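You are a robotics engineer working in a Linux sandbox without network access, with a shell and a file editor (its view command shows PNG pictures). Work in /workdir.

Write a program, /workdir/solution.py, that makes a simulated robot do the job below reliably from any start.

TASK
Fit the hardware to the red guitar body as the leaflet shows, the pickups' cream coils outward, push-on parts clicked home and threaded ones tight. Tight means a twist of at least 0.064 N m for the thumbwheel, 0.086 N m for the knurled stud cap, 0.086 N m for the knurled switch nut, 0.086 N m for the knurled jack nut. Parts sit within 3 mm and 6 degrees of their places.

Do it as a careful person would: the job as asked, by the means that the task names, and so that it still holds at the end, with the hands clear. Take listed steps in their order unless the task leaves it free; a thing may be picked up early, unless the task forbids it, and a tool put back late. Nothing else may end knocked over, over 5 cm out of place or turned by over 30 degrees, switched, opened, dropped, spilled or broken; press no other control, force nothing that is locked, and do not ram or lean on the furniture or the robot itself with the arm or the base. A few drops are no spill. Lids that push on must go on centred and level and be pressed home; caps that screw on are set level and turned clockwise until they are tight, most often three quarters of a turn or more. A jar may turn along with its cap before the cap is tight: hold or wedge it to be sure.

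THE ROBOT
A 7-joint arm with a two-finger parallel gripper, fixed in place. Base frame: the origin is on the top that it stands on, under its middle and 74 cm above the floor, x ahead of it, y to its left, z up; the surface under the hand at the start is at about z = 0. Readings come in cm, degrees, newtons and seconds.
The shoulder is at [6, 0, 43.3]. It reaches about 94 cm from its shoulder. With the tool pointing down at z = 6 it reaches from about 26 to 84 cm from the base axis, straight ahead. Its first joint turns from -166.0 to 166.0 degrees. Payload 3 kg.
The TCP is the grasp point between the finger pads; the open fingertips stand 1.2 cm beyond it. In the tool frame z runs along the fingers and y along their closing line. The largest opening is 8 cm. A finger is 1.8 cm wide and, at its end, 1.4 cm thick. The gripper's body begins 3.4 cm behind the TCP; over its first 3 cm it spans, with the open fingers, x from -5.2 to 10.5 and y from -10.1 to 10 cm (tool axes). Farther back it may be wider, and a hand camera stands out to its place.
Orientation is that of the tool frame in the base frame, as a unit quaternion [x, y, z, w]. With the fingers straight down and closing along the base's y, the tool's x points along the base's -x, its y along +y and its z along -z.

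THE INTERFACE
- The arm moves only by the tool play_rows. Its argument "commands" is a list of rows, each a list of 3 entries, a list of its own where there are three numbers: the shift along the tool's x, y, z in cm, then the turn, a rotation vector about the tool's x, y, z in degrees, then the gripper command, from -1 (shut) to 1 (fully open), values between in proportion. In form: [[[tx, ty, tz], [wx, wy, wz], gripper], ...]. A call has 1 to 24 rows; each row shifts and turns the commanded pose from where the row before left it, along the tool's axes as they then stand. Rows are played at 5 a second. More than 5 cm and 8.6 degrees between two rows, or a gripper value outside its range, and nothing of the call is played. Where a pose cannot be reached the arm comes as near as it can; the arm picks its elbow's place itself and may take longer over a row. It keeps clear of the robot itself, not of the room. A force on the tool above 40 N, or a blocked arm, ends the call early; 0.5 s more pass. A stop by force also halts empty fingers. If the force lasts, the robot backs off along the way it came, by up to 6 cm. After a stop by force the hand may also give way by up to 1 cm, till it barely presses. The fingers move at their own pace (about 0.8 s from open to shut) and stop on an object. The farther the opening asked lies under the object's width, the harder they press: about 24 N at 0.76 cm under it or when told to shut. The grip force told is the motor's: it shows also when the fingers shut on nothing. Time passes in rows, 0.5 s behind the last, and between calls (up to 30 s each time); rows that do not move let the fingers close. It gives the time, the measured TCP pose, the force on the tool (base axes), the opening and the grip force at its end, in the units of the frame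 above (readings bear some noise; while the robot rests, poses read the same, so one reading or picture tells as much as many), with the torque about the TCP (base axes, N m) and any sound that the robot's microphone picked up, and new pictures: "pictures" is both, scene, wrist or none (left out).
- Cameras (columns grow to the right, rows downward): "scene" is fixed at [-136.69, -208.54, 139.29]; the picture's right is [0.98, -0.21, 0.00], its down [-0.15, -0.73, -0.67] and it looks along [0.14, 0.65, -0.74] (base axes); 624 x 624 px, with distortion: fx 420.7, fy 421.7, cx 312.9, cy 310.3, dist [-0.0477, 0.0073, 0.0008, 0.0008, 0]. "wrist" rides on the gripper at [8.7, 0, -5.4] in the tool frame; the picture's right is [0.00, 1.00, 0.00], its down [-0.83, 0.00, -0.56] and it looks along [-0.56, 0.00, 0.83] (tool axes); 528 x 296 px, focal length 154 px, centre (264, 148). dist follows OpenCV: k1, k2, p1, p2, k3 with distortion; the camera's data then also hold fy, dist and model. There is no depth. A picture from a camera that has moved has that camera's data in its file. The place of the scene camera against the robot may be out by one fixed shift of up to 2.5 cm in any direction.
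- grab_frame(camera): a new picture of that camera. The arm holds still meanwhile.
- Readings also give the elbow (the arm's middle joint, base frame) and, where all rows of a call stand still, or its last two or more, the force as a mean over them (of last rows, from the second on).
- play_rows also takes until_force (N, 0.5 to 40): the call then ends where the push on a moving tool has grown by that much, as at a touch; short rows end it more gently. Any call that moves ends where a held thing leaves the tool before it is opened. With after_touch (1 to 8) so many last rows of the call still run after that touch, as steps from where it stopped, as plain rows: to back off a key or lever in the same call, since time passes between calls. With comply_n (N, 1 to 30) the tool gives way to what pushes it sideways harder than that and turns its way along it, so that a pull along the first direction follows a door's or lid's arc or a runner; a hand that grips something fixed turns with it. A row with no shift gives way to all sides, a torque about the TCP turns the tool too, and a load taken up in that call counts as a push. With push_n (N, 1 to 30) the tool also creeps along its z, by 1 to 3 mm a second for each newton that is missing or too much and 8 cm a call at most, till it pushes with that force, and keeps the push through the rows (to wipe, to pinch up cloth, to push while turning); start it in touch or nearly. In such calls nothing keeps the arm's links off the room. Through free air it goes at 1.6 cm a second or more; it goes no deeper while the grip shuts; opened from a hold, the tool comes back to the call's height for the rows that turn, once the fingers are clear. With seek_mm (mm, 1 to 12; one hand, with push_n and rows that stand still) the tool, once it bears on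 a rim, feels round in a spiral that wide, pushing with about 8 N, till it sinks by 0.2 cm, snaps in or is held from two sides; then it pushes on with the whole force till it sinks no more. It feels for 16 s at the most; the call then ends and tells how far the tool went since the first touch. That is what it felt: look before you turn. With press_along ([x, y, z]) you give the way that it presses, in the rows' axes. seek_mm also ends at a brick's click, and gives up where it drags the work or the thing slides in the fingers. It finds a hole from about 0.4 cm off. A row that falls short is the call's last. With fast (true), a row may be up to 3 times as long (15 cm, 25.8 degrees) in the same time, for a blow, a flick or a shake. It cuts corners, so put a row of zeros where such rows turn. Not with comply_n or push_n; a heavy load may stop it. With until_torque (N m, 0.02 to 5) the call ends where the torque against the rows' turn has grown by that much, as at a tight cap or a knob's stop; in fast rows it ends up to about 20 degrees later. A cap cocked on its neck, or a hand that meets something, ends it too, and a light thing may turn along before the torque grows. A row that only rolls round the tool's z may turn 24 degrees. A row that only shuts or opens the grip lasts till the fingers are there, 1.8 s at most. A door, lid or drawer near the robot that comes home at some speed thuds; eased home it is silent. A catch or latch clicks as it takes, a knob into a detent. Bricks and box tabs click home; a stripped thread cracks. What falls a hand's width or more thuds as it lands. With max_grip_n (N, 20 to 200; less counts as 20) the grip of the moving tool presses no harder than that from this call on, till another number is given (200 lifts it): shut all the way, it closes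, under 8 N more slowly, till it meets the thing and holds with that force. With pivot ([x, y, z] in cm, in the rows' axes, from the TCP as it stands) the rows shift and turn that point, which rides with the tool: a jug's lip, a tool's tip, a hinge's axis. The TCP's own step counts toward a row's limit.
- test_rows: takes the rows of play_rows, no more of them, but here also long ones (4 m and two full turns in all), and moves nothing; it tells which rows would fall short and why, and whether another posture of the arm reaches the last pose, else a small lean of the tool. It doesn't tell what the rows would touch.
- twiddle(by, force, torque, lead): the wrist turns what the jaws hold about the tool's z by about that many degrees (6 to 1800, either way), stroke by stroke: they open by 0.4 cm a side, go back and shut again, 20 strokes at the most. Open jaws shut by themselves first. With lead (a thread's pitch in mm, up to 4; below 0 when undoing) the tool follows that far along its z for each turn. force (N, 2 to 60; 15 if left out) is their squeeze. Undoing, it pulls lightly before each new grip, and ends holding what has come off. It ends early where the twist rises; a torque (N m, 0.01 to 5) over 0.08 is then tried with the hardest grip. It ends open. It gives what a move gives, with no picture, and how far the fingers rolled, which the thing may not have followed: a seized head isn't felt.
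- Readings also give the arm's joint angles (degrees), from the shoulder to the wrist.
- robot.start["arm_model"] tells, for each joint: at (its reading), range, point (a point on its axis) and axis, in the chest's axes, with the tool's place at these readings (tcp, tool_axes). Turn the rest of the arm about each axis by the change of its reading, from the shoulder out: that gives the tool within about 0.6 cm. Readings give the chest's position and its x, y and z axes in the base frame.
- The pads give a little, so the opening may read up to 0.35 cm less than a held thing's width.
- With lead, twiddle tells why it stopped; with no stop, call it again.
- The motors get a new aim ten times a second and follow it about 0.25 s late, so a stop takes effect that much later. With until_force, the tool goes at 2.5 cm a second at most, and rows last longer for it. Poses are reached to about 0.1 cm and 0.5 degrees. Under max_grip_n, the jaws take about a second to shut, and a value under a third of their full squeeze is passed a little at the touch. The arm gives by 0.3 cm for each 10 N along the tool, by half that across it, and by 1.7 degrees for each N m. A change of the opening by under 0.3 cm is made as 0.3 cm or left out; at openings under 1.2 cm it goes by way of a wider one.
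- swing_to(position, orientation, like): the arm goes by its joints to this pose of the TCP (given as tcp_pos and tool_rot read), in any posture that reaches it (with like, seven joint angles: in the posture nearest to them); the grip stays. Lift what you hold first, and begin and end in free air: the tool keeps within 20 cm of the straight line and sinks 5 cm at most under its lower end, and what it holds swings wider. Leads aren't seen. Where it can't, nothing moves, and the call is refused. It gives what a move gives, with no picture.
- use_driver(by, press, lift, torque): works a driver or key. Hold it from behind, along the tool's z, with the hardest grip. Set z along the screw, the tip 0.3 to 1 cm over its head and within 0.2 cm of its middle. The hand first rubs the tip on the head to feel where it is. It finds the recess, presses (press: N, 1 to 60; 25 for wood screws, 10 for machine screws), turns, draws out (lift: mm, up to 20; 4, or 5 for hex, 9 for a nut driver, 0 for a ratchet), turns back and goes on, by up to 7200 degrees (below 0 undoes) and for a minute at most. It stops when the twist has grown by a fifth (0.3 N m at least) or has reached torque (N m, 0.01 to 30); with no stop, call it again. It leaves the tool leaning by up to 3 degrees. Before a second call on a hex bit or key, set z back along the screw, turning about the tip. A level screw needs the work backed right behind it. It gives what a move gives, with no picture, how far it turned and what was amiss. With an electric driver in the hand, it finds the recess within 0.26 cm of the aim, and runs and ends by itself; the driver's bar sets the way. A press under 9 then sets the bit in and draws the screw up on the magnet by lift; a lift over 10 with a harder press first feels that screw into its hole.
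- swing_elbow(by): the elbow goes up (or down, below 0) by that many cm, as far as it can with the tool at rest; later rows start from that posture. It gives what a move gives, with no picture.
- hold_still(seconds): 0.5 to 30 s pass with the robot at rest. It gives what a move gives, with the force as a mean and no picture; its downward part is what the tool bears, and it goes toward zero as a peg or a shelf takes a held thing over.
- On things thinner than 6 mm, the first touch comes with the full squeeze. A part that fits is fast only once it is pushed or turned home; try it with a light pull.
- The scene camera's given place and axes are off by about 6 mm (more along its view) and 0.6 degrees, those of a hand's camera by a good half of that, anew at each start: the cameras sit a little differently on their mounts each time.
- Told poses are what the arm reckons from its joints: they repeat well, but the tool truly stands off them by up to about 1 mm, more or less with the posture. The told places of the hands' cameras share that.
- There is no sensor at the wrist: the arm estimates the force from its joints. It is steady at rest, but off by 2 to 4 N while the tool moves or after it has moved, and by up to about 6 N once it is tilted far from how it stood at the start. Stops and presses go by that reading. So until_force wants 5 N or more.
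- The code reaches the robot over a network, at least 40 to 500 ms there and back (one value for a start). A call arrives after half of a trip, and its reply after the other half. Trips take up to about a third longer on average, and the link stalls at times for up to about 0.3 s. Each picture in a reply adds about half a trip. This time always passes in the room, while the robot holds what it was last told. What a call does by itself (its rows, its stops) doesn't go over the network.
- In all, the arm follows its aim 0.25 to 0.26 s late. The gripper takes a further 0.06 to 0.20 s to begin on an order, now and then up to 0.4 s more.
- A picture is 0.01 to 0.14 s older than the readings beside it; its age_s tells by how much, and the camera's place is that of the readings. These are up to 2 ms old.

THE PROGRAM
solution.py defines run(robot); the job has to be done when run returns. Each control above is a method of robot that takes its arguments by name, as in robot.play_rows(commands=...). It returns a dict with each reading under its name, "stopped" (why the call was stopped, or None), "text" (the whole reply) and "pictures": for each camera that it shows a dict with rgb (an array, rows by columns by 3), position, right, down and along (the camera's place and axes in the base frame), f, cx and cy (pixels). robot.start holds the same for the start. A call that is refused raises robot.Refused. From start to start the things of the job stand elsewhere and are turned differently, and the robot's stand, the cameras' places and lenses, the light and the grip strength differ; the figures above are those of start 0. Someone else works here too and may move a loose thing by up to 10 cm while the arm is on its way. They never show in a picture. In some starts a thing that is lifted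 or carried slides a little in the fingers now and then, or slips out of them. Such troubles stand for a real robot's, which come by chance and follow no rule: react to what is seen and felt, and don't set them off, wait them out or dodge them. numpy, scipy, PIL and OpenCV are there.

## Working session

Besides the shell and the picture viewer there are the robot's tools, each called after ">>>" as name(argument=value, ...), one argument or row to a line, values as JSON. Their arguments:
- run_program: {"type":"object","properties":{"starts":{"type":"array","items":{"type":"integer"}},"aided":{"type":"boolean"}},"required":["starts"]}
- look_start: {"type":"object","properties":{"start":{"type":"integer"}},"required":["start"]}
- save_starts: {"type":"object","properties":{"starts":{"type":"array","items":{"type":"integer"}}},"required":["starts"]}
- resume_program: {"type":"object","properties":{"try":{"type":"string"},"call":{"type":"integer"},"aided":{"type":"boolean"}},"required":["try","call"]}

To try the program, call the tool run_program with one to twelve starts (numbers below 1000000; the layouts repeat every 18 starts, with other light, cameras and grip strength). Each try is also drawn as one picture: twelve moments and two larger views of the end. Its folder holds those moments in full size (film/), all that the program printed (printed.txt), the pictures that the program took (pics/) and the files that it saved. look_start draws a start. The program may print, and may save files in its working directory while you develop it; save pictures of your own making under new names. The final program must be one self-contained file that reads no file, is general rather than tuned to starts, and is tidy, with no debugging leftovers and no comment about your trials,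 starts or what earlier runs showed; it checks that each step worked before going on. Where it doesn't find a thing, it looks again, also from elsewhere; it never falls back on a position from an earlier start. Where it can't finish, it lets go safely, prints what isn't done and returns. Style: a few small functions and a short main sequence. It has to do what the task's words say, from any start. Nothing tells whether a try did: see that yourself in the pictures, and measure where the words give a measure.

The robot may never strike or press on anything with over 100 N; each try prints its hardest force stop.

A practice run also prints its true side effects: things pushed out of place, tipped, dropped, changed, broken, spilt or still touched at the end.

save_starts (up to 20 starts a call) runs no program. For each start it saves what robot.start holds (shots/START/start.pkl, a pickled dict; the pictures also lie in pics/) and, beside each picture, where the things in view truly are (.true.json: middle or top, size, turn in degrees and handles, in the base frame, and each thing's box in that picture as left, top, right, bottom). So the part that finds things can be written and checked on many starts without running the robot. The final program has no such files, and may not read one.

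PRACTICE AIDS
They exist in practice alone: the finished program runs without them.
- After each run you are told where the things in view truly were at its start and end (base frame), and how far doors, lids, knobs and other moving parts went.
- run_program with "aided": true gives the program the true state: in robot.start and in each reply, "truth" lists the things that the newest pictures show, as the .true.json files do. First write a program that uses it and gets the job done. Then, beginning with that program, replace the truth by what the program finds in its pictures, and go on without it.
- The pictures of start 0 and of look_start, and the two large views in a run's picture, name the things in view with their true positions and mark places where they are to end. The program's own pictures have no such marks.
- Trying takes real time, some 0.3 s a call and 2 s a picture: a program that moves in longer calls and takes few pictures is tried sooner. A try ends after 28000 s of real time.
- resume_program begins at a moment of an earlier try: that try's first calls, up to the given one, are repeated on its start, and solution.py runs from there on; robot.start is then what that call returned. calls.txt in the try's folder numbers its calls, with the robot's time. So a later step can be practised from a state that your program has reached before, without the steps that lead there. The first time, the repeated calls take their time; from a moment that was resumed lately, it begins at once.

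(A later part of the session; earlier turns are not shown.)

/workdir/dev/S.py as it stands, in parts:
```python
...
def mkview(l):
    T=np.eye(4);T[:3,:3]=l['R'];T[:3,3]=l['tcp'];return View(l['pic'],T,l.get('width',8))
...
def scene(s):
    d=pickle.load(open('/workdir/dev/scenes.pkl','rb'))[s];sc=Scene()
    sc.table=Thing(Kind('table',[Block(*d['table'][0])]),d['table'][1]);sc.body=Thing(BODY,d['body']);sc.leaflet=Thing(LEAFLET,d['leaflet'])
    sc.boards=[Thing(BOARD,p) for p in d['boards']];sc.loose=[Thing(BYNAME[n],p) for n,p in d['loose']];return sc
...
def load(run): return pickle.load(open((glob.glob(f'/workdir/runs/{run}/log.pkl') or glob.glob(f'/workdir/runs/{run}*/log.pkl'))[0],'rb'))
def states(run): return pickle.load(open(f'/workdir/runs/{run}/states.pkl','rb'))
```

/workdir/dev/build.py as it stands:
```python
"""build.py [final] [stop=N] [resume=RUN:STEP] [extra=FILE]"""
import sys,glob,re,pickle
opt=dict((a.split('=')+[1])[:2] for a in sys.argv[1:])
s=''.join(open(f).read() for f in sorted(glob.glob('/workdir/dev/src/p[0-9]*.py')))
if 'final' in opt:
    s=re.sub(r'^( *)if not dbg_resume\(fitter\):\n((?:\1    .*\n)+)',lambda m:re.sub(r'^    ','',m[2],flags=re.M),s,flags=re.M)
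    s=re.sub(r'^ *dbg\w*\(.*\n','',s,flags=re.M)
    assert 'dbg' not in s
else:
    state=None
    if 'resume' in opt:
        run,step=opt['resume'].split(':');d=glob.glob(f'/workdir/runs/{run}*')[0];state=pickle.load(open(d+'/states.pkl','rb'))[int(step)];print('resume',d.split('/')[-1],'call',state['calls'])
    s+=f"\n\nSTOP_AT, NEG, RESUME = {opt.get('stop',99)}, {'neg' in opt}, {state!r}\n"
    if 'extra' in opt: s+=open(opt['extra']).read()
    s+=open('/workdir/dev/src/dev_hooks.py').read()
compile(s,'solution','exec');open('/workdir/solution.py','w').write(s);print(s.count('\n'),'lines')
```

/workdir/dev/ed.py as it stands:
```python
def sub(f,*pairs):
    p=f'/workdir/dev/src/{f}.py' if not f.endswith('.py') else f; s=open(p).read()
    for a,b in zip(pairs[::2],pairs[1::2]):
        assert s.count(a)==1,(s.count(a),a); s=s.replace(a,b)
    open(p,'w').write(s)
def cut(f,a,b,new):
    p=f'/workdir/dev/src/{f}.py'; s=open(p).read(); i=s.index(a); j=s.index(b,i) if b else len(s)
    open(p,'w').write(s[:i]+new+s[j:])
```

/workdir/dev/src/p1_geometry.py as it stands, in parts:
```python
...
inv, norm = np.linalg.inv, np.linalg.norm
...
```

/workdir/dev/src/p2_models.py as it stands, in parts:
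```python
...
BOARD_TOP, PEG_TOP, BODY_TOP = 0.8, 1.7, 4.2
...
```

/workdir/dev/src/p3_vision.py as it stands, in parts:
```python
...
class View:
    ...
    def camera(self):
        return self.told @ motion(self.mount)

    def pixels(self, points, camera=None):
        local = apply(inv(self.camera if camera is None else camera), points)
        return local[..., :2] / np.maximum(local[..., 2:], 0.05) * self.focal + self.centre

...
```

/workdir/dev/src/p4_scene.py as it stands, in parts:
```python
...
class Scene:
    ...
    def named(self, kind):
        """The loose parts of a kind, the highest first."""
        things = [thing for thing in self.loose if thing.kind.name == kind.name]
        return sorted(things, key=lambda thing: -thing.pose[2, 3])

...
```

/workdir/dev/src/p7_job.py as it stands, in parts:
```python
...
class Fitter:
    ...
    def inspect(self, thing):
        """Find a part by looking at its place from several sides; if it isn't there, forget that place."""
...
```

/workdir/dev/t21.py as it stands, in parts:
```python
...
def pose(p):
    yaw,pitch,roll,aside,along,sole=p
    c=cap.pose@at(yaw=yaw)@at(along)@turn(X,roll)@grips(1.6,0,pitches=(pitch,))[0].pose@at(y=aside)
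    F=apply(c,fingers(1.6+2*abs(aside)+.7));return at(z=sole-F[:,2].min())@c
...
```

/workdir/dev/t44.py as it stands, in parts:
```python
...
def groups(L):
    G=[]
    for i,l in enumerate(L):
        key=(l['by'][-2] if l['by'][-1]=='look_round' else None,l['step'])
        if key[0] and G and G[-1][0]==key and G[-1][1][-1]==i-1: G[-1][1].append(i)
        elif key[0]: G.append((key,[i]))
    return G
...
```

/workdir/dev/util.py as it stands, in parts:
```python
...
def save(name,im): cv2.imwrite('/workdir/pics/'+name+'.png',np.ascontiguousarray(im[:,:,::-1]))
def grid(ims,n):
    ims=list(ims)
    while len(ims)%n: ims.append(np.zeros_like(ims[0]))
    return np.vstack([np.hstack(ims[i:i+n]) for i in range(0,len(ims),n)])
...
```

```bash
cd /workdir/dev; cat o1.txt | cut -c4-130; grep -n "def approach" -A14 src/p7_job.py; grep -n "def inspect" -A10 src/p7_job.py; pgrep -fa "python t4" | head
```

```text
_start6 2 tailpiece 0 [34.72  8.08  4.2 ] true [34.6, 8.2, 4.9] [4.2, 5.6] 0  33
_start6 3 stud cap 2 [34.91  6.87  4.2 ] true [35.0, 7.0, 4.8] [4.2, 5.5] 180  27
_start6 3 stud cap 0 [15.6 16.   0. ] true [15.3, 16.0, 0.6] [0.0, 1.3] 0  27
_start6 5 bridge 0 [14.5 37.   0. ] true [14.4, 37.1, 0.7] [0.0, 1.3] 0  33
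_start6 5 bridge 0 [22.3 28.   0. ] true [22.2, 28.0, 0.7] [0.0, 1.3] 0  34
_start6 7 pickup 0 [ 21.98 -32.     0.  ] true [22.1, -32.0, 1.2] [0.0, 2.3] 0  29
_start6 8 pickup ring 0 [ 43.25 -45.33   1.7 ] true [43.4, -45.2, 2.1] [1.7, 2.4] 0  14
_start6 8 pickup ring 0 [ 42.65 -37.33   1.7 ] true [43.4, -45.2, 2.1] [1.7, 2.4] 0 WRONG 14
_start6 8 pickup ring 0 [ 42.65 -37.33   1.7 ] true [43.4, -45.2, 2.1] [1.7, 2.4] 0 WRONG 14
_start6 8 pickup ring 0 [ 43.25 -45.33   1.7 ] true [43.4, -45.2, 2.1] [1.7, 2.4] 0  14
_start6 12 switch tip 0 [ 26.74 -30.4    0.  ] true [26.8, -30.3, 0.5] [-0.2, 1.1] 85  11
_start6 13 jack plate 0 [39.06 13.8   0.  ] true [38.9, 13.8, 0.1] [0.0, 0.2] 180  8
_start6 15 control plate 0 [37.3 13.6  0. ] true [37.2, 13.6, 0.1] [0.0, 0.2] 0  7
_start6 15 control plate 0 [33.5 14.4  0. ] true [33.4, 14.2, 0.1] [0.0, 0.2] 180  7
_start6 15 control plate 0 [33.5 14.4  0. ] true [33.4, 14.2, 0.1] [0.0, 0.2] 180  7
_start6 16 cream knob 0 [30.22  5.14  4.2 ] true [30.3, 5.2, 4.9] [4.2, 5.7] 0  6
_start6 16 cream knob 0 [ 11.  -53.2   0. ] true [11.2, -53.2, 0.7] [0.0, 1.5] 0  6
_start6 17 black knob 0 [  3.4 -24.8   0. ] true [3.5, -24.8, 0.7] [0.0, 1.5] 0  6
_start6 17 black knob 1 [ 27.85 -36.8    0.  ] true [27.8, -36.8, 1.2] [-0.4, 2.9] 90  6
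_start6 17 black knob 0 [  3.4 -24.8   0. ] true [3.5, -24.8, 0.7] [0.0, 1.5] 0  6
_start6 17 black knob 1 [ 27.85 -36.8    0.  ] true [27.8, -36.8, 1.2] [-0.4, 2.9] 90  6
_start6 18 cream knob 2 [27.03  1.52  4.2 ] true [27.0, 1.5, 4.9] [4.2, 5.7] 180  6
_start6 19 black knob 1 [ 32.9 -11.    4.9] true [23.6, 0.7, 5.3] [4.5, 6.0] 0 WRONG 5
_start6 19 black knob 1 [ 51.85 -38.2    0.  ] true [23.6, 0.7, 5.3] [4.5, 6.0] 0 WRONG 5
_start6 19 black knob 1 [ 71.85 -47.4    0.  ] true [23.6, 0.7, 5.3] [4.5, 6.0] 0 WRONG 5
144:    def approach(self, kind, seat):
145-        """Bring the open hand over a part of this kind, making sure by sight of where it lies."""
146-        arm, scene = self.arm, self.scene
147-        for thing in scene.named(kind) if self.failures else ():
148-            with suppress(Trouble):
149-                self.inspect(thing)
150-        if not scene.named(kind):
151-            raise Trouble(f"the {kind.name} is not in sight")
152-        plan = plan_step(scene, scene.named(kind), seat)
153-        for attempt in range(5):
154-            arm.open(plan.take.opening)
155-            if plan.thing.kind.righted:  # only the views from all round show how it lies
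156-                break
157-            self.travel(*(plan.take.hover, plan.take.joints) if attempt else vantage(scene, plan.take))
158-            before = copy(plan.thing)
134:    def inspect(self, thing):
135-        """Find a part by looking at its place from several sides; if it isn't there, forget that place."""
136-        self.arm.open(8)
137-        views = [self.scene.shade(view) for view in self.look_round(side_views(self.scene, thing))]
138-        if not views or not self.scene.find_again(views, thing):
139-            self.empty_views += views[:2]
140-            self.scene.loose.remove(thing)
141-            self.scene.decoys.append(thing)
142-            raise Trouble(f"the {thing.kind.name} is not where it was")
143-
144-    def approach(self, kind, seat):
```

```bash
cd /workdir/dev; grep -v "^  \." /workdir/runs/048_start6/dbg.txt | awk '/==== step 19/{p=1} p' | cut -c1-190 | grep -v "^$" | head -40; cat > t49.py <<'E'
from t44 import *
r='048_start6';L=load(r);ST=states(r)
for step,name in((8,'pickup ring'),(19,'volume knob')):
    seen=[]
    for i,l in enumerate(L):
        if l['step']==step:
            for t in l['truth']:
                if t['name']==name:
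                    k=(tuple(t['centre']),t.get('tilt'))
                    if k not in seen: seen.append(k);print(step,i,l['by'][-2:],k)
E
python t49.py | head -40
```

```text
==== step 19 black knob call 3399 real 6835
TROUBLE the fingers closed on 0.0 cm instead of 2.4 cm
==== step 19 black knob call 3405 real 6841
body [-0.02 -0.03] -0.02 [ 0.01 -0.01 -0.03] support 0.5
seated black knob [-0.02 -0.01  0.51] -0.0 support 0.14 like -0.03 | off [-1.27 -3.83] foot 0.10 yaw -0.0 tilt 0
found black knob SIDE [27.9 -8.4  4.9] 0.14 WRONG 10.1
survey [ 0.13 -0.33 -0.14  0.12 -0.3  -0.2 ] 22 1 body [30.03 -9.92] -115.9 boards [array([46.45, 25.61]), array([ 43.73, -45.09])]
again black knob 5 0.57 support 0.17 moved [ 0.03 -0.13  0.  ] SIDE | off [ 4.33 -9.23] foot 0.40 yaw 164.8 tilt 0
aslant 0.56 support 0.23 [27.82 -8.77  3.44] [0.07 0.27 0.96] | off [ 4.3  -9.15] foot -1.06 yaw 168.4 tilt 0
TROUBLE the black knob is not where it was
==== step 19 black knob call 3497 real 6942
body [ 0.1  -0.07] -0.02 [ 0.03 -0.05 -0.03] support 0.51
seated black knob [0.02 0.04 0.01] 0.0 support 0.09 like 0.01 | off [-1.26 -3.81] foot 0.10 yaw -0.0 tilt 0
found black knob SIDE [42.89  0.79  4.2 ] 0.09 WRONG 18.5
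survey [ 0.13 -0.33 -0.14  0.12 -0.3  -0.2 ] 21 1 body [30.03 -9.93] -116.0 boards [array([46.47, 25.58]), array([ 43.72, -45.11])]
again black knob 5 0.67 support 0.28 moved [-10.49 -12.4   -1.4 ] INVERTED | off [  8.8  -12.31] foot -1.70 yaw -0.0 tilt 0
aslant 0.7 support 0.28 [ 32.45 -11.43   2.86] [-0.01 -0.11  0.99] | off [  8.85 -12.21] foot -1.64 yaw -0.0 tilt 0
TROUBLE the black knob is not where it was
==== step 19 black knob call 3585 real 7043
body [ 0.08 -0.08] -0.01 [ 0.02 -0.03 -0.03] support 0.49
seated black knob [-0.   -0.05  0.64] -0.0 support 0.14 like -0.02 | off [-1.27 -3.82] foot 0.10 yaw -0.0 tilt 0
found black knob SIDE [ 71.85 -47.4    0.  ] 0.11 WRONG 45.3
survey [ 0.13 -0.33 -0.14  0.12 -0.3  -0.2 ] 23 1 body [30.01 -9.96] -116.0 boards [array([46.51, 25.52]), array([ 43.65, -45.14])]
again black knob 2 0.24 support 0.13 moved [-0.29  0.27  0.  ] SIDE 
TROUBLE the black knob is not where it was
GAVE UP black knob
real 7130 cpu 890
8 260 ['fetch', 'approach'] ((43.4, -45.2, 2.1), 0)
8 260 ['fetch', 'approach'] ((49.3, -44.7, 2.1), 0)
8 262 ['fetch', 'take'] ((49.2, -44.7, 2.1), 0)
8 263 ['do_step', 'is_seated'] ((41.9, -20.5, 2.5), 30)
8 319 ['place', 'aim'] ((30.7, -8.5, 7.4), 3)
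8 320 ['do_step', 'is_seated'] ((30.8, -8.6, 4.6), 0)
19 733 ['do_step', 'is_seated'] ((23.6, 0.7, 5.3), 0)
19 733 ['do_step', 'is_seated'] ((24.8, 4.5, 5.3), 0)
```

```bash
cd /workdir/dev; awk '/==== step 19/{p=1} p' /workdir/runs/048_start6/dbg.txt | head -12 | cut -c1-230; grep -v "^  \." /workdir/runs/048_start6/dbg.txt | awk '/==== step 17/{p=1} /==== step 18/{p=0} p' | cut -c1-170 | grep -v "^$" | tail -32; cat x_lab.py | head -50; ls /workdir/runs/048_start6
```

```text
==== step 19 black knob call 3399 real 6835
  . 3400 t7061.6 swing_to   [45.25 -7.18 18.21] F [-2.2, 0.2, 2.2] w 3.49 g 0.1 q [-12   8   3 153 -97  25 -48]  stops so far: 2, the hardest at 40 N
  . 3401 t7064.1 swing_to   [27.97 -8.22 10.06] F [-0.8, 1.2, 3.2] w 3.49 g 0.0 q [  1  24   0 157 -60  48   2]  stops so far: 2, the hardest at 40 N
  . 3402 t7066.8 play_rows 8 {'until_force': 8} [27.98 -8.19  7.01] F [-2.3, 0.5, 3.6] w 3.49 g 0.1 q [  2  31  -2 154 -62  46   5]  stops so far: 2, the hardest at 40 N
  . 3403 t7068.9 play_rows 3 {'max_grip_n': 200} [27.99 -8.19  7.  ] F [-1.8, 0.0, 3.3] w 0.0 g 30.6 q [  2  31  -2 154 -62  46   5]  stops so far: 2, the hardest at 40 N
  . 3404 t7071.0 play_rows 3 {'max_grip_n': 200} [27.99 -8.19  7.  ] F [-1.8, -0.1, 3.4] w 3.49 g 0.0 q [  2  31  -2 154 -62  46   5]  stops so far: 2, the hardest at 40 N
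  . 3405 t7072.9 play_rows 4  [27.98 -8.21 10.03] F [-1.3, -0.4, 2.5] w 3.49 g 0.0 q [  2  24  -1 157 -60  48   2]  stops so far: 2, the hardest at 40 N
TROUBLE the fingers closed on 0.0 cm instead of 2.4 cm
==== step 19 black knob call 3405 real 6841
  . 3406 t7075.2 play_rows 6 {'until_force': 15} [27.98 -8.23 13.01] F [-3.1, 0.6, 1.9] w 3.49 g 0.0 q [  2  16   0 161 -57  51  -2]  stops so far: 2, the hardest at 40 N
  . 3407 t7078.2 swing_to   [ 47.84 -11.07  18.93] F [-2.0, 0.4, 0.3] w 3.49 g 0.1 q [-12  10   0 148 -85  25 -58]  stops so far: 2, the hardest at 40 N
  . 3408 t7081.0 swing_to   [32.17 -4.92  9.68] F [-1.8, -0.5, 2.4] w 3.49 g 0.1 q [ -27   24    0  155 -112    0 -115]  stops so far: 2, the hardest at 40 N
again black knob 5 1.09 support 0.41 moved [-0.14 -0.01  0.  ] SIDE | off [ 0.   -0.06] foot 0.40 yaw -88.9 tilt 90
aslant 1.09 support 0.4 [ 18.73 -40.01  -0.03] [0.06 0.04 1.  ] | off [ 0.01 -0.06] foot 0.37 yaw -89.5 tilt 90
ends [(1, -64), (1, 116)] -60 | off [ 0.   -0.06] foot 0.40 yaw -88.9 tilt 90
held 1 [-0.01 -0.    0.  ] [-0.1   0.    0.08] support 0.44 | off [ 0.02 -0.05] foot 0.40 yaw -89.0 tilt 90
again black knob 5 1.28 support 0.45 moved [ 0.   -0.01  0.  ]  | off [-0.02 -0.02] foot 0.00 yaw -0.0 tilt 0
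aslant 1.29 support 0.46 [  3.48 -24.8   -0.01] [-0.   -0.01  1.  ] | off [-0.02 -0.01] foot -0.01 yaw -0.0 tilt 0
again black knob 5 1.07 support 0.4 moved [-0.07 -0.04  0.  ] INVERTED | off [-0.06 -0.01] foot 0.00 yaw -0.0 tilt 180
aslant 1.29 support 0.61 [ 18.75 -40.22   0.08] [0.01 0.01 1.  ] | off [-0.04 -0.01] foot 0.08 yaw -0.0 tilt 180
held 1 [0.03 0.01 0.  ] [ 0. -0. -0.] support 0.37 | off [-0.08 -0.01] foot 0.09 yaw -0.0 tilt 180
again black knob 5 1.27 support 0.43 moved [ 0. -0.  0.]  | off [-0.01 -0.02] foot 0.00 yaw -0.0 tilt 0
aslant 1.27 support 0.43 [  3.49 -24.83   0.  ] [-0.    0.01  1.  ] | off [-0.01 -0.02] foot 0.00 yaw -0.0 tilt 0
again black knob 5 0.84 support 0.36 moved [-0.97  0.99  0.  ] SIDE | off [-0.07 -0.02] foot 0.40 yaw 89.8 tilt 90
aslant 0.9 support 0.4 [ 17.94 -39.08  -0.03] [0.05 0.03 1.  ] | off [-0.1  -0.05] foot 0.37 yaw 89.1 tilt 90
ends [(1, 30), (1, -150)] 29 | off [-0.07 -0.02] foot 0.40 yaw 89.8 tilt 90
held 1 [-0.17 -0.    0.  ] [ 0.02  0.   -0.02] support 0.33 | off [0.1  0.01] foot 0.30 yaw 89.9 tilt 90
again black knob 5 1.29 support 0.44 moved [0.01 0.   0.  ]  | off [-0.   -0.01] foot 0.00 yaw -0.0 tilt 0
aslant 1.29 support 0.45 [  3.53 -24.82   0.01] [-0.02  0.01  1.  ] | off [ 0.01 -0.02] foot 0.01 yaw -0.0 tilt 0
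again black knob 5 1.28 support 0.46 moved [ 0.01 -0.17  0.  ]  | off [ 0.02 -0.02] foot 0.00 yaw -0.0 tilt 0
aslant 1.3 support 0.48 [ 18.92 -40.32   0.03] [-0.  0.  1.] | off [ 0.02 -0.02] foot 0.03 yaw -0.0 tilt 0
again black knob 1 1.28 support 0.47 moved [0.02 0.01 0.  ]  | off [ 0.04 -0.  ] foot 0.00 yaw -0.0 tilt 0
plan black knob 6.2 True [ 18.94 -40.3    1.9 ] [ 0. -0. -1.] 3.5
again black knob 1 1.33 support 0.51 moved [ 0.03 -0.02  0.  ]  | off [ 0.08 -0.03] foot 0.00 yaw -0.0 tilt 0
held 1 [-0.1  -0.01  0.  ] [-0. -0.  0.] support 0.58 | off [ 0.04 -0.03] foot 0.00 yaw -0.0 tilt 0
held 3 [-0.02 -0.   -0.01] [-0.   -0.49 -0.  ] support 0.49 | off [-0.04 -0.07] foot 0.01 yaw -0.0 tilt 0
body [ 0.11 -0.07] -0.0 [ 0.   -0.    0.03] support 0.66
touch black knob True False [0.06 0.03 0.73]
sought [-0.04 -0.1  -0.17]
click touch [-0.02  0.02  0.03]
click 14.0 1 [-0.02  0.02  0.02]
body [0.01 0.02] -0.02 [-0.01  0.03 -0.05] support 0.62
seated black knob [ 0.03  0.04 -0.04] -0.0 support 0.57 like 0.59 | off [0.04 0.02] foot 0.00 yaw -0.0 tilt 0
check
# drop lab: no tightening; parts are let fall on their way
STEPS[5] = (BRIDGE, at(z=.4) @ STEPS[5][1])
Fitter.tighten = lambda f, kind, seat: None
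LAB = dict(todo=False, rng=None, u=(.45, 1.0), p=.7, skip=())
_place, _fetch = Fitter.place, Fitter.fetch
def _lab_place(f, way, seat):
    arm, rng = f.arm, LAB['rng']
    if not LAB['todo']: return _place(f, way, seat)
    LAB['todo'] = False
    here, load = arm.pose, arm.load
    a, b = (here @ load.pose)[:2, 3], (f.scene.body.pose @ seat)[:2, 3]
    for _ in range(40):
        u = rng.uniform(*LAB['u']) if rng.random() < .8 else rng.uniform(0, .3)
        xy = a + u * (b - a) + rng.normal(0, 2.5, 2)
        if from_axis(xy) < 21: continue
        R = at(yaw=rng.uniform(-60, 60)) @ at(*-way.hover[:3, 3]) @ (way.hover if u > .5 else at(*way.hover[:3, 3] - here[:3, 3]) @ here) @ motion([0, 0, 0, *rng.normal(0, 5, 2), 0])
        part = R @ load.pose
        goal = at(*xy - part[:2, 3], rng.uniform(8.3, 10) - part[2, 3]) @ R
        v = at(*unit(b - a) * rng.uniform(0, 2.5), 0)
        if (postures(goal)[1] < 6).any() and gap(f.scene, [goal, inv(v) @ goal, v @ v @ goal], np.vstack([arm.points(), fingers(min(8, arm.opening + 1.5))])) > 1.3:
            try: f.travel(inv(v) @ goal)
            except Trouble as t:
                if not arm.load: raise
                continue
            arm.load, arm.aim = None, min(8, arm.opening + 1.2)
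            arm.call('play_rows', commands=arm.rows(np.array([arm.pose, v @ arm.pose, v @ v @ arm.pose, v @ v @ v @ arm.pose])), max_grip_n=200)
            dbg('DROP', load.kind.name, xy, 'body', apply(inv(f.scene.body.pose), (*xy, 0))[:2])
            raise Trouble(f"the {load.kind.name} slipped out of the fingers")
    return _place(f, way, seat)
Fitter.place = _lab_place
def run(robot):
    f = Fitter(robot); done = f.scene.steps_done; dbg_resume(f)
    rng = LAB['rng'] = np.random.default_rng(int(abs(np.array(robot.start['pictures']['wrist']['rgb'], float).sum())))
    for n, (kind, seat) in enumerate(STEPS):
        LAB['todo'] = rng.random() < (.15 if kind in (WHEEL, SWITCH_NUT, JACK_NUT, DISC) else LAB['p']); f.failures = 0
        while f.failures < 4:
            try:
                dbg_step(f, f.failures); f.do_step(kind, seat); break
            except Trouble as t: dbg('TROUBLE', t); f.failures += 1
            except KeyError: raise
            except Exception: dbg('CRASH', traceback.format_exc()); f.failures += 1
        else:
            dbg('GAVE UP', kind.name); print('gave up', n, kind.name); done.append((kind, seat))
            try: f.let_go()
            except Trouble: f.arm.open(8)
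    f.withdraw(); f.look()
calls.txt
dbg.txt
film
film.png
log.pkl
pics
printed.txt
solution.py
states.pkl
```

```bash
cd /workdir/dev; cat > t49.py <<'E'
from t44 import *
r='048_start6';L=load(r);ST=states(r)
last=max(i for i,l in enumerate(L) for t in l['truth'] if t['name']=='volume knob' and norm(np.array(t['centre'][:2])-(3.5,-24.8))<11)
print(last,L[last]['step'],L[last]['by'],[t['centre'] for t in L[last]['truth'] if t['name']=='volume knob'])
ims=[]
for (by,step),idx in groups(L):
    if by!='survey' or step<17: continue
    P=np.array((3.5,-24.8,.7))
    near=sorted(idx,key=lambda i:norm(mkview(L[i]).pixels(P)-(264,148))+3*norm(mkview(L[i]).camera[:3,3]-P))[:1]
    print(step,idx[0],near)
    ims+=[L[i]['pic']['rgb'] for i in near]
save('a',grid(ims[:6],2))
E
python t49.py
```

```text
730 18 ['do_step', 'fetch', 'take'] [[3.5, -24.8, 0.7]]
17 595 [600]
17 624 [628]
18 704 [709]
19 734 [739]
19 758 [762]
19 781 [786]
```

View /workdir/pics/a.png

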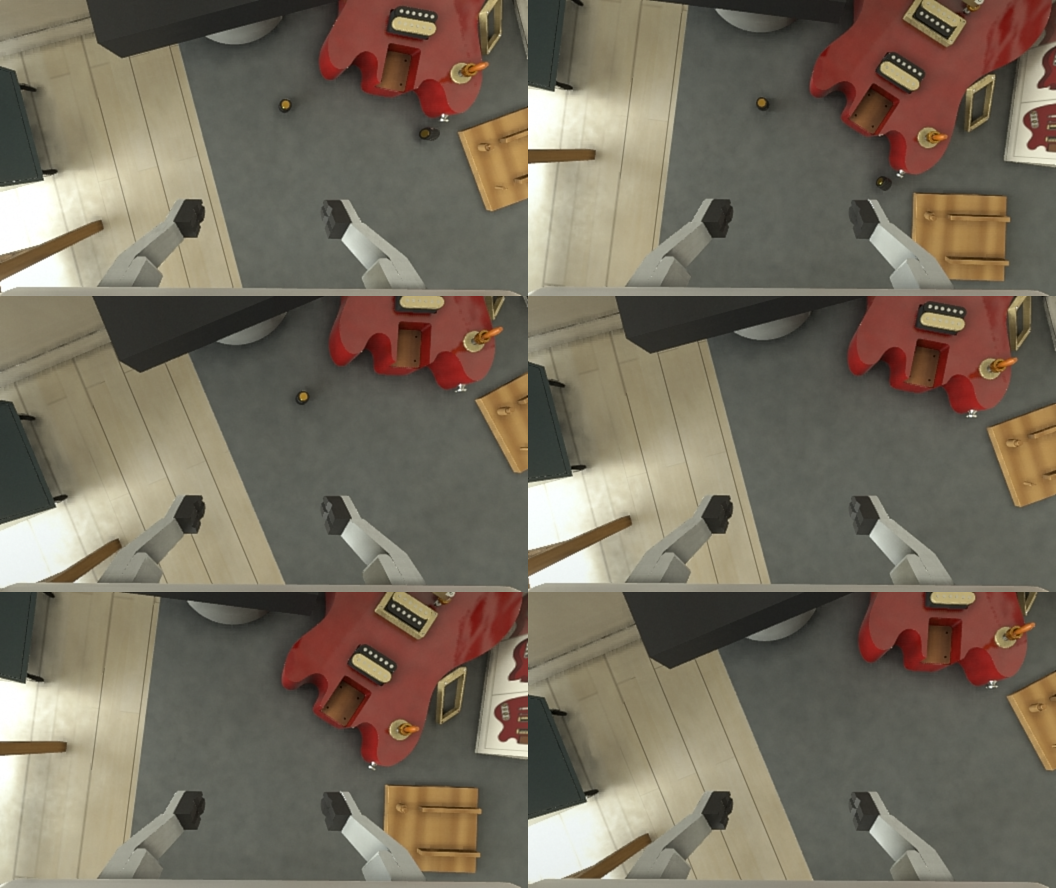

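```bash
cd /workdir/dev; cat > e.py <<'E'
from ed import *
sub('p7_job','''        for thing in scene.named(kind) if self.failures else ():
            with suppress(Trouble):
                self.inspect(thing)
''','''        for thing in scene.named(kind):
            if self.failures or thing.kind.righted or thing.pose[2, 3] > PEG_TOP:
                with suppress(Trouble):
                    self.inspect(thing)
''')
E
python e.py; python build.py
```

```text
1845 lines
```

>>> run_program(
  starts=[81,82,83,84,85,86,87,88,89,90],
)

```text
start 81: the program ran to its end; ended at 2455 s after 1293 calls; force stops 0; side effects: none; picture: runs/049_start81/film.png
truly, at the start (base frame, cm): guitar body middle [31.0, 18.4, 3.2], turned -92.0 degrees; pickup middle [17.2, -10.8, 1.2], turned -95.0 degrees; pickup middle [23.5, -18.3, 1.2], turned -87.0 degrees; tailpiece middle [17.6, 49.0, 0.7], turned 18.0 degrees; control plate middle [44.2, 57.1, 1.8], turned -64.0 degrees; switch disc middle [37.3, 57.5, 1.8], turned -64.0 degrees; jack plate middle [40.8, 50.4, 1.8], turned -64.0 degrees; pickup ring middle [37.2, -21.1, 2.1], turned 1.0 degrees; pickup ring middle [43.1, -21.1, 2.1], turned 1.0 degrees; thumbwheel middle [31.7, 56.4, 1.9], turned -64.0 degrees; thumbwheel middle [33.9, 52.0, 1.9], turned -64.0 degrees; volume knob middle [6.5, -22.8, 0.7], turned 90.0 degrees; volume knob middle [30.7, -33.7, 0.7], turned -147.0 degrees; tone knob middle [12.1, -30.9, 0.7], turned 75.0 degrees; knurled jack nut middle [36.1, 47.5, 2.0], turned -64.0 degrees; parts board middle [39.3, 54.6, 1.1], turned -64.0 degrees
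truly, at the end (base frame, cm): guitar body middle [31.0, 18.0, 3.2], turned -92.0 degrees; pickup middle [30.7, 9.4, 4.1], turned -91.0 degrees; pickup middle [31.0, 19.6, 4.1], turned 89.0 degrees; tailpiece middle [31.2, 28.6, 5.3], turned -1.0 degrees; saddle bridge middle [31.2, 23.9, 5.8], turned 178.0 degrees; control plate middle [20.5, 27.0, 4.3], turned 96.0 degrees; jack plate middle [38.1, 34.6, 4.3], turned -92.0 degrees; pickup ring middle [30.8, 9.4, 4.6], turned 89.0 degrees; pickup ring middle [31.1, 19.6, 4.6], turned 89.0 degrees; thumbwheel middle [27.5, 24.1, 4.9], turned -5.0 degrees; knurled stud cap middle [27.2, 28.7, 6.0], turned -154.0 degrees; volume knob middle [21.1, 21.1, 5.3], turned -153.0 degrees; tone knob middle [20.7, 25.1, 5.3], turned -146.0 degrees; volume knob middle [20.2, 29.0, 5.3], turned 92.0 degrees; tone knob middle [19.8, 33.0, 5.3], turned 1.0 degrees; knurled jack nut middle [38.1, 34.6, 4.7], turned -96.0 degrees
At the pickup: the pickup slipped out of the fingers.
At the pickup ring: the pickup ring slipped out of the fingers.
All the hardware is fitted.

start 82: the program ran to its end; ended at 2143 s after 1052 calls; force stops 1, the hardest at 40 N; side effects: none; picture: runs/049_start82/film.png
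truly, at the start (base frame, cm): guitar body middle [31.0, 11.0, 3.2], turned -90.0 degrees; pickup middle [30.7, -17.6, 1.2], turned -171.0 degrees; pickup middle [16.3, -40.8, 1.2], turned 38.0 degrees; tailpiece middle [19.9, 40.9, 0.7], turned 124.0 degrees; saddle bridge middle [13.4, 53.3, 0.7], turned 61.0 degrees; control plate middle [41.2, 42.9, 1.8], turned -89.0 degrees; switch disc middle [35.1, 46.2, 1.8], turned -89.0 degrees; jack plate middle [35.3, 38.2, 1.8], turned -89.0 degrees; pickup ring middle [43.0, -26.7, 2.1], turned 1.0 degrees; pickup ring middle [48.9, -26.6, 2.1], turned 1.0 degrees; thumbwheel middle [29.6, 47.6, 1.9], turned -89.0 degrees; knurled stud cap middle [5.4, 26.4, 0.6], turned -104.0 degrees; thumbwheel middle [29.7, 42.6, 1.9], turned -89.0 degrees; knurled stud cap middle [62.3, 34.4, 0.6], turned -43.0 degrees; volume knob middle [20.5, -14.6, 0.7], turned -23.0 degrees; tone knob middle [14.2, -18.9, 0.7], turned -139.0 degrees
truly, at the end (base frame, cm): guitar body middle [31.1, 10.9, 3.2], turned -90.0 degrees; pickup middle [31.0, 2.4, 4.1], turned -90.0 degrees; pickup middle [31.0, 12.5, 4.1], turned 90.0 degrees; tailpiece middle [31.0, 21.5, 5.3], turned -180.0 degrees; saddle bridge middle [31.0, 16.9, 5.8], turned -180.0 degrees; control plate middle [20.3, 19.7, 4.3], turned -82.0 degrees; switch disc middle [41.2, -4.1, 4.3], turned 121.0 degrees; jack plate middle [37.7, 27.7, 4.3], turned -91.0 degrees; pickup ring middle [31.1, 2.3, 4.6], turned 90.0 degrees; pickup ring middle [31.1, 12.5, 4.6], turned 90.0 degrees; knurled stud cap middle [35.1, 21.5, 6.0], turned 168.0 degrees; thumbwheel middle [27.4, 16.9, 4.9], turned -13.0 degrees; knurled stud cap middle [26.9, 21.5, 6.0], turned -178.0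 degrees; volume knob middle [21.1, 13.7, 5.3], turned 97.0 degrees; tone knob middle [20.5, 17.7, 5.3], turned -4.0 degrees; volume knob middle [20.0, 21.6, 5.3], turned 106.0 degrees
All the hardware is fitted.

start 83: the program ran to its end; ended at 2037 s after 1035 calls; force stops 2, the hardest at 40 N; side effects: none; picture: runs/049_start83/film.png
truly, at the start (base frame, cm): guitar body middle [33.2, 15.8, 3.2], turned -91.0 degrees; pickup middle [24.2, -23.5, 1.2], turned -140.0 degrees; pickup middle [38.5, -32.4, 1.2], turned 46.0 degrees; control plate middle [44.7, 53.8, 1.8], turned -102.0 degrees; pickup ring middle [45.3, -16.7, 2.1], turned -4.0 degrees; pickup ring middle [51.2, -17.2, 2.1], turned -4.0 degrees; leaflet middle [61.7, 22.0, 13.3], turned -91.0 degrees; parts board middle [45.7, -16.8, 1.1], turned -94.0 degrees
truly, at the end (base frame, cm): guitar body middle [33.1, 15.5, 3.2], turned -91.0 degrees; pickup middle [33.0, 6.9, 4.1], turned -90.0 degrees; pickup middle [33.1, 17.1, 4.1], turned 89.0 degrees; tailpiece middle [33.3, 26.0, 5.3], turned 179.0 degrees; saddle bridge middle [33.1, 21.5, 5.8], turned 179.0 degrees; control plate middle [22.4, 24.4, 4.3], turned 97.0 degrees; jack plate middle [40.0, 32.1, 4.3], turned -92.0 degrees; pickup ring middle [32.9, 6.9, 4.6], turned 91.0 degrees; pickup ring middle [33.1, 17.1, 4.6], turned 88.0 degrees; thumbwheel middle [29.5, 21.5, 4.9], turned -29.0 degrees; knurled stud cap middle [29.2, 26.1, 6.0], turned -135.0 degrees; volume knob middle [23.2, 18.5, 5.3], turned 16.0 degrees; tone knob middle [21.7, 30.4, 5.3], turned -60.0 degrees; volume knob middle [22.2, 26.4, 5.3], turned 90.0 degrees; tone knob middle [22.7, 22.5, 5.3], turned 106.0 degrees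; knurled jack nut middle [40.0, 32.1, 4.7], turned -133.0 degrees
All the hardware is fitted.

start 84: the program ran to its end; ended at 2544 s after 1433 calls; force stops 0; side effects: none; picture: runs/049_start84/film.png
truly, at the start (base frame, cm): guitar body middle [32.4, 12.7, 3.2], turned -94.0 degrees; pickup middle [25.0, -24.5, 1.2], turned -88.0 degrees; pickup middle [20.2, -38.3, 1.2], turned 177.0 degrees; tailpiece middle [6.8, 32.7, 0.7], turned 46.0 degrees; saddle bridge middle [21.9, 53.2, 0.7], turned 13.0 degrees; control plate middle [43.3, 50.1, 1.8], turned -79.0 degrees; switch disc middle [36.8, 52.4, 1.8], turned -79.0 degrees; jack plate middle [38.4, 44.5, 1.8], turned -79.0 degrees; pickup ring middle [43.4, -23.4, 2.1], turned -12.0 degrees; pickup ring middle [49.1, -24.6, 2.1], turned -12.0 degrees; thumbwheel middle [31.1, 52.7, 1.9], turned -79.0 degrees; knurled stud cap middle [15.1, 45.2, 0.6], turned -165.0 degrees; thumbwheel middle [32.1, 47.8, 1.9], turned -79.0 degrees; knurled stud cap middle [13.6, 38.1, 0.6], turned -133.0 degrees; knurled switch nut middle [38.5, -18.3, 2.0], turned -102.0 degrees; parts board middle [38.0, 49.0, 1.1], turned -79.0 degrees
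truly, at the end (base frame, cm): guitar body middle [32.4, 12.5, 3.2], turned -94.0 degrees; pickup middle [31.8, 3.9, 4.1], turned -95.0 degrees; pickup middle [32.4, 14.1, 4.1], turned 87.0 degrees; tailpiece middle [33.0, 23.0, 5.3], turned -4.0 degrees; saddle bridge middle [32.8, 18.5, 5.8], turned -4.0 degrees; control plate middle [22.2, 22.0, 4.3], turned 94.0 degrees; jack plate middle [40.1, 28.8, 4.3], turned -93.0 degrees; pickup ring middle [31.8, 3.9, 4.6], turned 85.0 degrees; pickup ring middle [32.5, 14.1, 4.6], turned 86.0 degrees; knurled stud cap middle [37.2, 22.8, 6.0], turned 146.0 degrees; thumbwheel middle [29.1, 18.7, 4.9], turned -8.0 degrees; knurled stud cap middle [29.0, 23.3, 6.0], turned -94.0 degrees; volume knob middle [26.1, -18.5, 0.7], turned 174.0 degrees; tone knob middle [21.7, 28.0, 5.3], turned 27.0 degrees; volume knob middle [22.0, 24.0, 5.3], turned 157.0 degrees; tone knob middle [10.5, -8.4, 0.7], turned -123.0 degrees
At the jack plate: the jack plate slipped out of the fingers.
At the cream knob: the fingers closed on 0.0 cm instead of 2.4 cm.
At the cream knob: the cream knob is not in sight.
At the cream knob: the cream knob is not in sight.
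At the cream knob: the cream knob is not in sight.
At the cream knob: the cream knob is not in sight.
At the cream knob: the cream knob is not in sight.
Not fitted: cream knob, black knob.

start 85: the program ran to its end; ended at 2277 s after 1037 calls; force stops 2, the hardest at 40 N; side effects: none; picture: runs/049_start85/film.png
truly, at the start (base frame, cm): guitar body middle [31.2, 11.9, 3.2], turned -90.0 degrees; pickup middle [17.6, -26.7, 1.2], turned -71.0 degrees; pickup middle [29.1, -37.9, 1.2], turned -155.0 degrees; tailpiece middle [19.8, 44.2, 0.7], turned -101.0 degrees; saddle bridge middle [-0.8, 36.2, 0.7], turned 47.0 degrees; control plate middle [40.7, 49.9, 1.8], turned -98.0 degrees; switch disc middle [35.3, 54.2, 1.8], turned -98.0 degrees; jack plate middle [34.2, 46.3, 1.8], turned -98.0 degrees; pickup ring middle [35.7, -20.9, 2.1], turned -3.0 degrees; pickup ring middle [41.6, -21.3, 2.1], turned -3.0 degrees; knurled stud cap middle [39.9, 37.3, 0.6], turned -15.0 degrees; volume knob middle [-2.6, -15.9, 0.7], turned -111.0 degrees; tone knob middle [16.1, -14.8, 0.7], turned -51.0 degrees; volume knob middle [2.3, -28.5, 0.7], turned -160.0 degrees; tone knob middle [22.3, -18.7, 0.7], turned -164.0 degrees; knurled switch nut middle [30.1, -16.6, 2.0], turned -93.0 degrees
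truly, at the end (base frame, cm): guitar body middle [31.3, 11.7, 3.2], turned -91.0 degrees; pickup middle [31.2, 3.1, 4.1], turned -91.0 degrees; pickup middle [31.3, 13.3, 4.1], turned 89.0 degrees; tailpiece middle [31.4, 22.3, 5.3], turned -1.0 degrees; saddle bridge middle [31.4, 17.6, 5.8], turned -1.0 degrees; control plate middle [20.7, 20.5, 4.3], turned 97.0 degrees; switch disc middle [41.1, -3.5, 4.3], turned 140.0 degrees; jack plate middle [38.2, 28.4, 4.3], turned -91.0 degrees; pickup ring middle [31.2, 3.1, 4.6], turned 88.0 degrees; pickup ring middle [31.3, 13.3, 4.6], turned 89.0 degrees; knurled stud cap middle [27.4, 22.3, 6.0], turned 168.0 degrees; thumbwheel middle [27.7, 17.7, 4.9], turned -38.0 degrees; knurled stud cap middle [35.6, 22.2, 6.0], turned 14.0 degrees; volume knob middle [21.4, 14.6, 5.3], turned -51.0 degrees; tone knob middle [20.9, 18.6, 5.3], turned 68.0 degrees; volume knob middle [20.4, 22.6, 5.3], turned -130.0 degrees
All the hardware is fitted.

start 86: the program ran to its end; ended at 2423 s after 1243 calls; force stops 1, the hardest at 40 N; side effects: none; picture: runs/049_start86/film.png
truly, at the start (base frame, cm): guitar body middle [39.1, -5.6, 3.2], turned -133.0 degrees; pickup middle [6.1, -18.3, 1.2], turned 144.0 degrees; pickup middle [-10.9, -16.4, 1.2], turned -44.0 degrees; tailpiece middle [59.6, 27.0, 0.7], turned 169.0 degrees; saddle bridge middle [40.3, 27.9, 0.7], turned -15.0 degrees; control plate middle [70.0, 8.5, 1.8], turned -135.0 degrees; switch disc middle [68.2, 15.2, 1.8], turned -135.0 degrees; jack plate middle [62.6, 9.5, 1.8], turned -135.0 degrees; pickup ring middle [21.1, -32.7, 2.1], turned -47.0 degrees; pickup ring middle [25.1, -37.0, 2.1], turned -47.0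 degrees; knurled stud cap middle [49.5, 28.7, 0.6], turned -33.0 degrees; knurled stud cap middle [43.7, 37.4, 0.6], turned 21.0 degrees; knurled jack nut middle [58.3, 13.1, 2.0], turned -135.0 degrees; leaflet middle [59.9, -27.3, 13.3], turned -134.0 degrees; parts board middle [21.4, -33.0, 1.1], turned -137.0 degrees
truly, at the end (base frame, cm): guitar body middle [39.0, -5.6, 3.2], turned -133.0 degrees; pickup middle [40.2, -4.4, 4.1], turned 47.0 degrees; pickup middle [33.2, -11.9, 4.1], turned -132.0 degrees; tailpiece middle [46.3, 2.1, 5.3], turned -43.0 degrees; saddle bridge middle [43.1, -1.2, 5.8], turned 137.0 degrees; control plate middle [37.1, 8.1, 4.3], turned 55.0 degrees; jack plate middle [55.2, 2.2, 4.3], turned -133.0 degrees; pickup ring middle [33.2, -12.0, 4.6], turned 48.0 degrees; pickup ring middle [40.1, -4.5, 4.6], turned 47.0 degrees; knurled stud cap middle [49.2, -0.7, 6.0], turned -75.0 degrees; thumbwheel middle [40.4, 1.3, 4.9], turned 153.0 degrees; knurled stud cap middle [43.2, 4.9, 6.0], turned -39.0 degrees; volume knob middle [33.7, 3.2, 5.3], turned 139.0 degrees; tone knob middle [35.9, 6.5, 5.3], turned -83.0 degrees; volume knob middle [38.2, 9.8, 5.3], turned -127.0 degrees; tone knob middle [40.5, 13.1, 5.3], turned 10.0 degrees
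At the pickup: something is in the way of the fingers.
All the hardware is fitted.

start 87: the program ran to its end; ended at 2905 s after 1395 calls; force stops 1, the hardest at 40 N; side effects: none; picture: runs/049_start87/film.png
truly, at the start (base frame, cm): guitar body middle [32.7, 9.7, 3.2], turned -87.0 degrees; pickup middle [17.1, -18.1, 1.2], turned -63.0 degrees; pickup middle [22.4, -27.6, 1.2], turned -79.0 degrees; tailpiece middle [22.8, 40.2, 0.7], turned 120.0 degrees; saddle bridge middle [7.8, 39.4, 0.7], turned -89.0 degrees; control plate middle [43.5, 45.5, 1.8], turned -90.0 degrees; switch disc middle [37.5, 49.0, 1.8], turned -90.0 degrees; jack plate middle [37.5, 41.0, 1.8], turned -90.0 degrees; pickup ring middle [38.6, -27.3, 2.1], turned -11.0 degrees; pickup ring middle [44.4, -28.5, 2.1], turned -11.0 degrees; thumbwheel middle [32.0, 50.5, 1.9], turned -90.0 degrees; thumbwheel middle [32.0, 45.5, 1.9], turned -90.0 degrees; knurled stud cap middle [5.7, 27.7, 0.6], turned 40.0 degrees; knurled switch nut middle [33.7, -22.3, 2.0], turned -101.0 degrees; knurled jack nut middle [32.0, 40.5, 2.0], turned -90.0 degrees; parts board middle [38.0, 45.5, 1.1], turned -90.0 degrees
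truly, at the end (base frame, cm): guitar body middle [32.6, 10.0, 3.2], turned -93.0 degrees; pickup middle [32.1, 1.4, 4.1], turned -93.0 degrees; pickup middle [32.7, 11.6, 4.1], turned 87.0 degrees; tailpiece middle [33.2, 20.6, 5.3], turned 176.0 degrees; saddle bridge middle [33.0, 16.0, 5.8], turned -3.0 degrees; control plate middle [22.3, 19.4, 4.3], turned -85.0 degrees; jack plate middle [40.1, 26.5, 4.3], turned -4.0 degrees; pickup ring middle [32.1, 1.4, 4.6], turned 87.0 degrees; pickup ring middle [32.7, 11.6, 4.6], turned 86.0 degrees; knurled stud cap middle [37.3, 20.4, 6.0], turned -139.0 degrees; thumbwheel middle [29.2, 16.2, 4.9], turned -76.0 degrees; knurled stud cap middle [29.1, 20.8, 6.0], turned -72.0 degrees; volume knob middle [22.8, 13.4, 5.3], turned 176.0 degrees; tone knob middle [21.8, 25.4, 5.3], turned -112.0 degrees; volume knob middle [22.1, 21.4, 5.3], turned -22.0 degrees; tone knob middle [22.5, 17.4, 5.3], turned 169.0 degrees
At the tailpiece: the tailpiece slipped out of the fingers.
At the jack plate: the jack plate slipped out of the fingers.
At the control plate: the control plate slipped out of the fingers.
All the hardware is fitted.

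start 88: the program ran to its end; ended at 2077 s after 920 calls; force stops 0; side effects: none; picture: runs/049_start88/film.png
truly, at the start (base frame, cm): guitar body middle [31.0, -9.0, 3.2], turned -90.0 degrees; pickup middle [15.7, -37.4, 1.2], turned -97.0 degrees; pickup middle [24.7, -61.7, 1.2], turned -9.0 degrees; control plate middle [44.5, 24.2, 1.8], turned -94.0 degrees; jack plate middle [38.1, 20.2, 1.8], turned -94.0 degrees; pickup ring middle [41.9, -42.5, 2.1], turned 13.0 degrees; pickup ring middle [47.6, -41.2, 2.1], turned 13.0 degrees; knurled switch nut middle [35.3, -39.9, 2.0], turned -77.0 degrees; leaflet middle [60.3, -1.5, 13.3], turned -88.0 degrees; parts board middle [42.3, -42.4, 1.1], turned -77.0 degrees
truly, at the end (base frame, cm): guitar body middle [29.5, -9.9, 3.2], turned -113.0 degrees; pickup middle [26.2, -17.8, 4.1], turned -113.0 degrees; pickup middle [30.2, -8.5, 4.1], turned 67.0 degrees; tailpiece middle [33.7, -0.2, 5.3], turned -23.0 degrees; saddle bridge middle [31.9, -4.4, 5.8], turned -23.0 degrees; control plate middle [44.5, 24.2, 1.8], turned -94.0 degrees; jack plate middle [42.3, 2.9, 4.3], turned 156.0 degrees; pickup ring middle [26.2, -17.8, 4.6], turned 67.0 degrees; pickup ring middle [30.2, -8.4, 4.6], turned 66.0 degrees; knurled stud cap middle [37.5, -1.8, 6.0], turned 145.0 degrees; knurled stud cap middle [30.0, 1.4, 6.0], turned -80.0 degrees; volume knob middle [4.3, -19.6, 0.7], turned -72.0 degrees; tone knob middle [10.7, -30.7, 0.7], turned 30.0 degrees; volume knob middle [27.8, -43.5, 0.7], turned -9.0 degrees; tone knob middle [7.2, -45.4, 0.7], turned 43.0 degrees; knurled jack nut middle [42.2, 2.9, 4.7], turned 65.0 degrees
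At the control plate: the hand has no room at the seat of the control plate.
At the control plate: the hand has no room at the seat of the control plate.
At the control plate: the hand has no room at the seat of the control plate.
At the control plate: the hand has no room at the seat of the control plate.
At the control plate: the hand has no room at the seat of the control plate.
At the control plate: the hand has no room at the seat of the control plate.
Not fitted: control plate, cream knob, black knob, cream knob, black knob.

start 89: the program ran to its end; ended at 2444 s after 1147 calls; force stops 0; side effects: none; picture: runs/049_start89/film.png
truly, at the start (base frame, cm): guitar body middle [29.6, 21.2, 3.2], turned -93.0 degrees; pickup middle [16.8, -6.6, 1.2], turned -96.0 degrees; pickup middle [23.2, -14.6, 1.2], turned -105.0 degrees; control plate middle [45.5, 59.7, 1.8], turned -84.0 degrees; switch disc middle [39.2, 62.6, 1.8], turned -84.0 degrees; jack plate middle [40.0, 54.6, 1.8], turned -84.0 degrees; pickup ring middle [38.5, -13.9, 2.1], turned -3.0 degrees; pickup ring middle [44.4, -14.2, 2.1], turned -3.0 degrees; thumbwheel middle [34.1, 58.5, 1.9], turned -84.0 degrees; tone knob middle [32.9, -27.4, 0.7], turned 166.0 degrees; knurled switch nut middle [32.9, -9.6, 2.0], turned -93.0 degrees; switch tip middle [36.6, -29.8, 0.5], turned -56.0 degrees; knurled jack nut middle [34.6, 53.6, 2.0], turned -84.0 degrees; leaflet middle [60.6, 17.0, 13.3], turned -92.0 degrees; parts board middle [38.9, -13.9, 1.1], turned -93.0 degrees
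truly, at the end (base frame, cm): guitar body middle [29.6, 21.0, 3.2], turned -92.0 degrees; pickup middle [29.2, 12.4, 4.1], turned -93.0 degrees; pickup middle [29.6, 22.6, 4.1], turned 88.0 degrees; tailpiece middle [30.0, 31.6, 5.3], turned -3.0 degrees; saddle bridge middle [29.8, 27.0, 5.8], turned -2.0 degrees; control plate middle [19.2, 30.2, 4.3], turned 95.0 degrees; jack plate middle [36.9, 37.5, 4.3], turned -93.0 degrees; pickup ring middle [29.2, 12.4, 4.6], turned 87.0 degrees; pickup ring middle [29.7, 22.6, 4.6], turned 88.0 degrees; thumbwheel middle [26.2, 27.2, 4.9], turned -12.0 degrees; knurled stud cap middle [26.0, 31.8, 6.0], turned 136.0 degrees; knurled stud cap middle [34.1, 31.4, 6.0], turned -135.0 degrees; volume knob middle [19.8, 24.3, 5.3], turned -173.0 degrees; tone knob middle [18.6, 36.2, 5.3], turned -76.0 degrees; volume knob middle [19.0, 32.2, 5.3], turned -163.0 degrees; tone knob middle [19.4, 28.3, 5.3], turned -90.0 degrees
At the cream knob: the fingers closed on 0.0 cm instead of 2.4 cm.
All the hardware is fitted.

start 90: the program ran to its end; ended at 2708 s after 1254 calls; force stops 2, the hardest at 40 N; side effects: none; picture: runs/049_start90/film.png
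truly, at the start (base frame, cm): guitar body middle [32.0, 33.2, 3.2], turned -95.0 degrees; pickup middle [28.3, -2.9, 1.2], turned -110.0 degrees; pickup middle [29.5, -12.9, 1.2], turned -145.0 degrees; tailpiece middle [6.0, 60.5, 0.7], turned -7.0 degrees; saddle bridge middle [16.4, 66.8, 0.7], turned 35.0 degrees; control plate middle [48.4, 67.4, 1.8], turned -83.0 degrees; switch disc middle [42.0, 70.1, 1.8], turned -83.0 degrees; jack plate middle [43.0, 62.2, 1.8], turned -83.0 degrees; pickup ring middle [49.9, -1.0, 2.1], turned 6.0 degrees; pickup ring middle [55.7, -0.3, 2.1], turned 6.0 degrees; thumbwheel middle [36.4, 71.0, 1.9], turned -83.0 degrees; thumbwheel middle [37.0, 66.0, 1.9], turned -83.0 degrees; volume knob middle [22.9, 8.5, 0.7], turned -77.0 degrees; tone knob middle [19.8, 2.5, 0.7], turned -55.0 degrees; volume knob middle [20.0, -23.7, 0.7], turned 53.0 degrees; tone knob middle [11.5, -15.9, 0.7], turned 137.0 degrees
truly, at the end (base frame, cm): guitar body middle [31.9, 33.0, 3.2], turned -95.0 degrees; pickup middle [31.2, 24.5, 4.1], turned -95.0 degrees; pickup middle [32.0, 34.7, 4.1], turned 86.0 degrees; tailpiece middle [32.7, 43.6, 5.3], turned -5.0 degrees; saddle bridge middle [32.4, 39.0, 5.8], turned -5.0 degrees; control plate middle [21.8, 42.6, 4.3], turned -86.0 degrees; switch disc middle [40.7, 17.3, 4.3], turned 32.0 degrees; jack plate middle [39.8, 49.2, 4.3], turned -95.0 degrees; pickup ring middle [31.2, 24.4, 4.6], turned 85.0 degrees; pickup ring middle [32.0, 34.6, 4.6], turned 86.0 degrees; knurled stud cap middle [28.6, 43.9, 6.0], turned 165.0 degrees; knurled stud cap middle [36.8, 43.3, 6.0], turned -86.0 degrees; volume knob middle [22.2, 36.7, 5.3], turned -142.0 degrees; tone knob middle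 [21.5, 48.6, 5.3], turned -29.0 degrees; volume knob middle [21.7, 44.6, 5.3], turned -73.0 degrees; tone knob middle [21.9, 40.7, 5.3], turned -17.0 degrees
At the switch tip: the switch tip cannot be made out.
At the switch tip: the fingers closed on 0.8 cm instead of 1.6 cm.
All the hardware is fitted.
```

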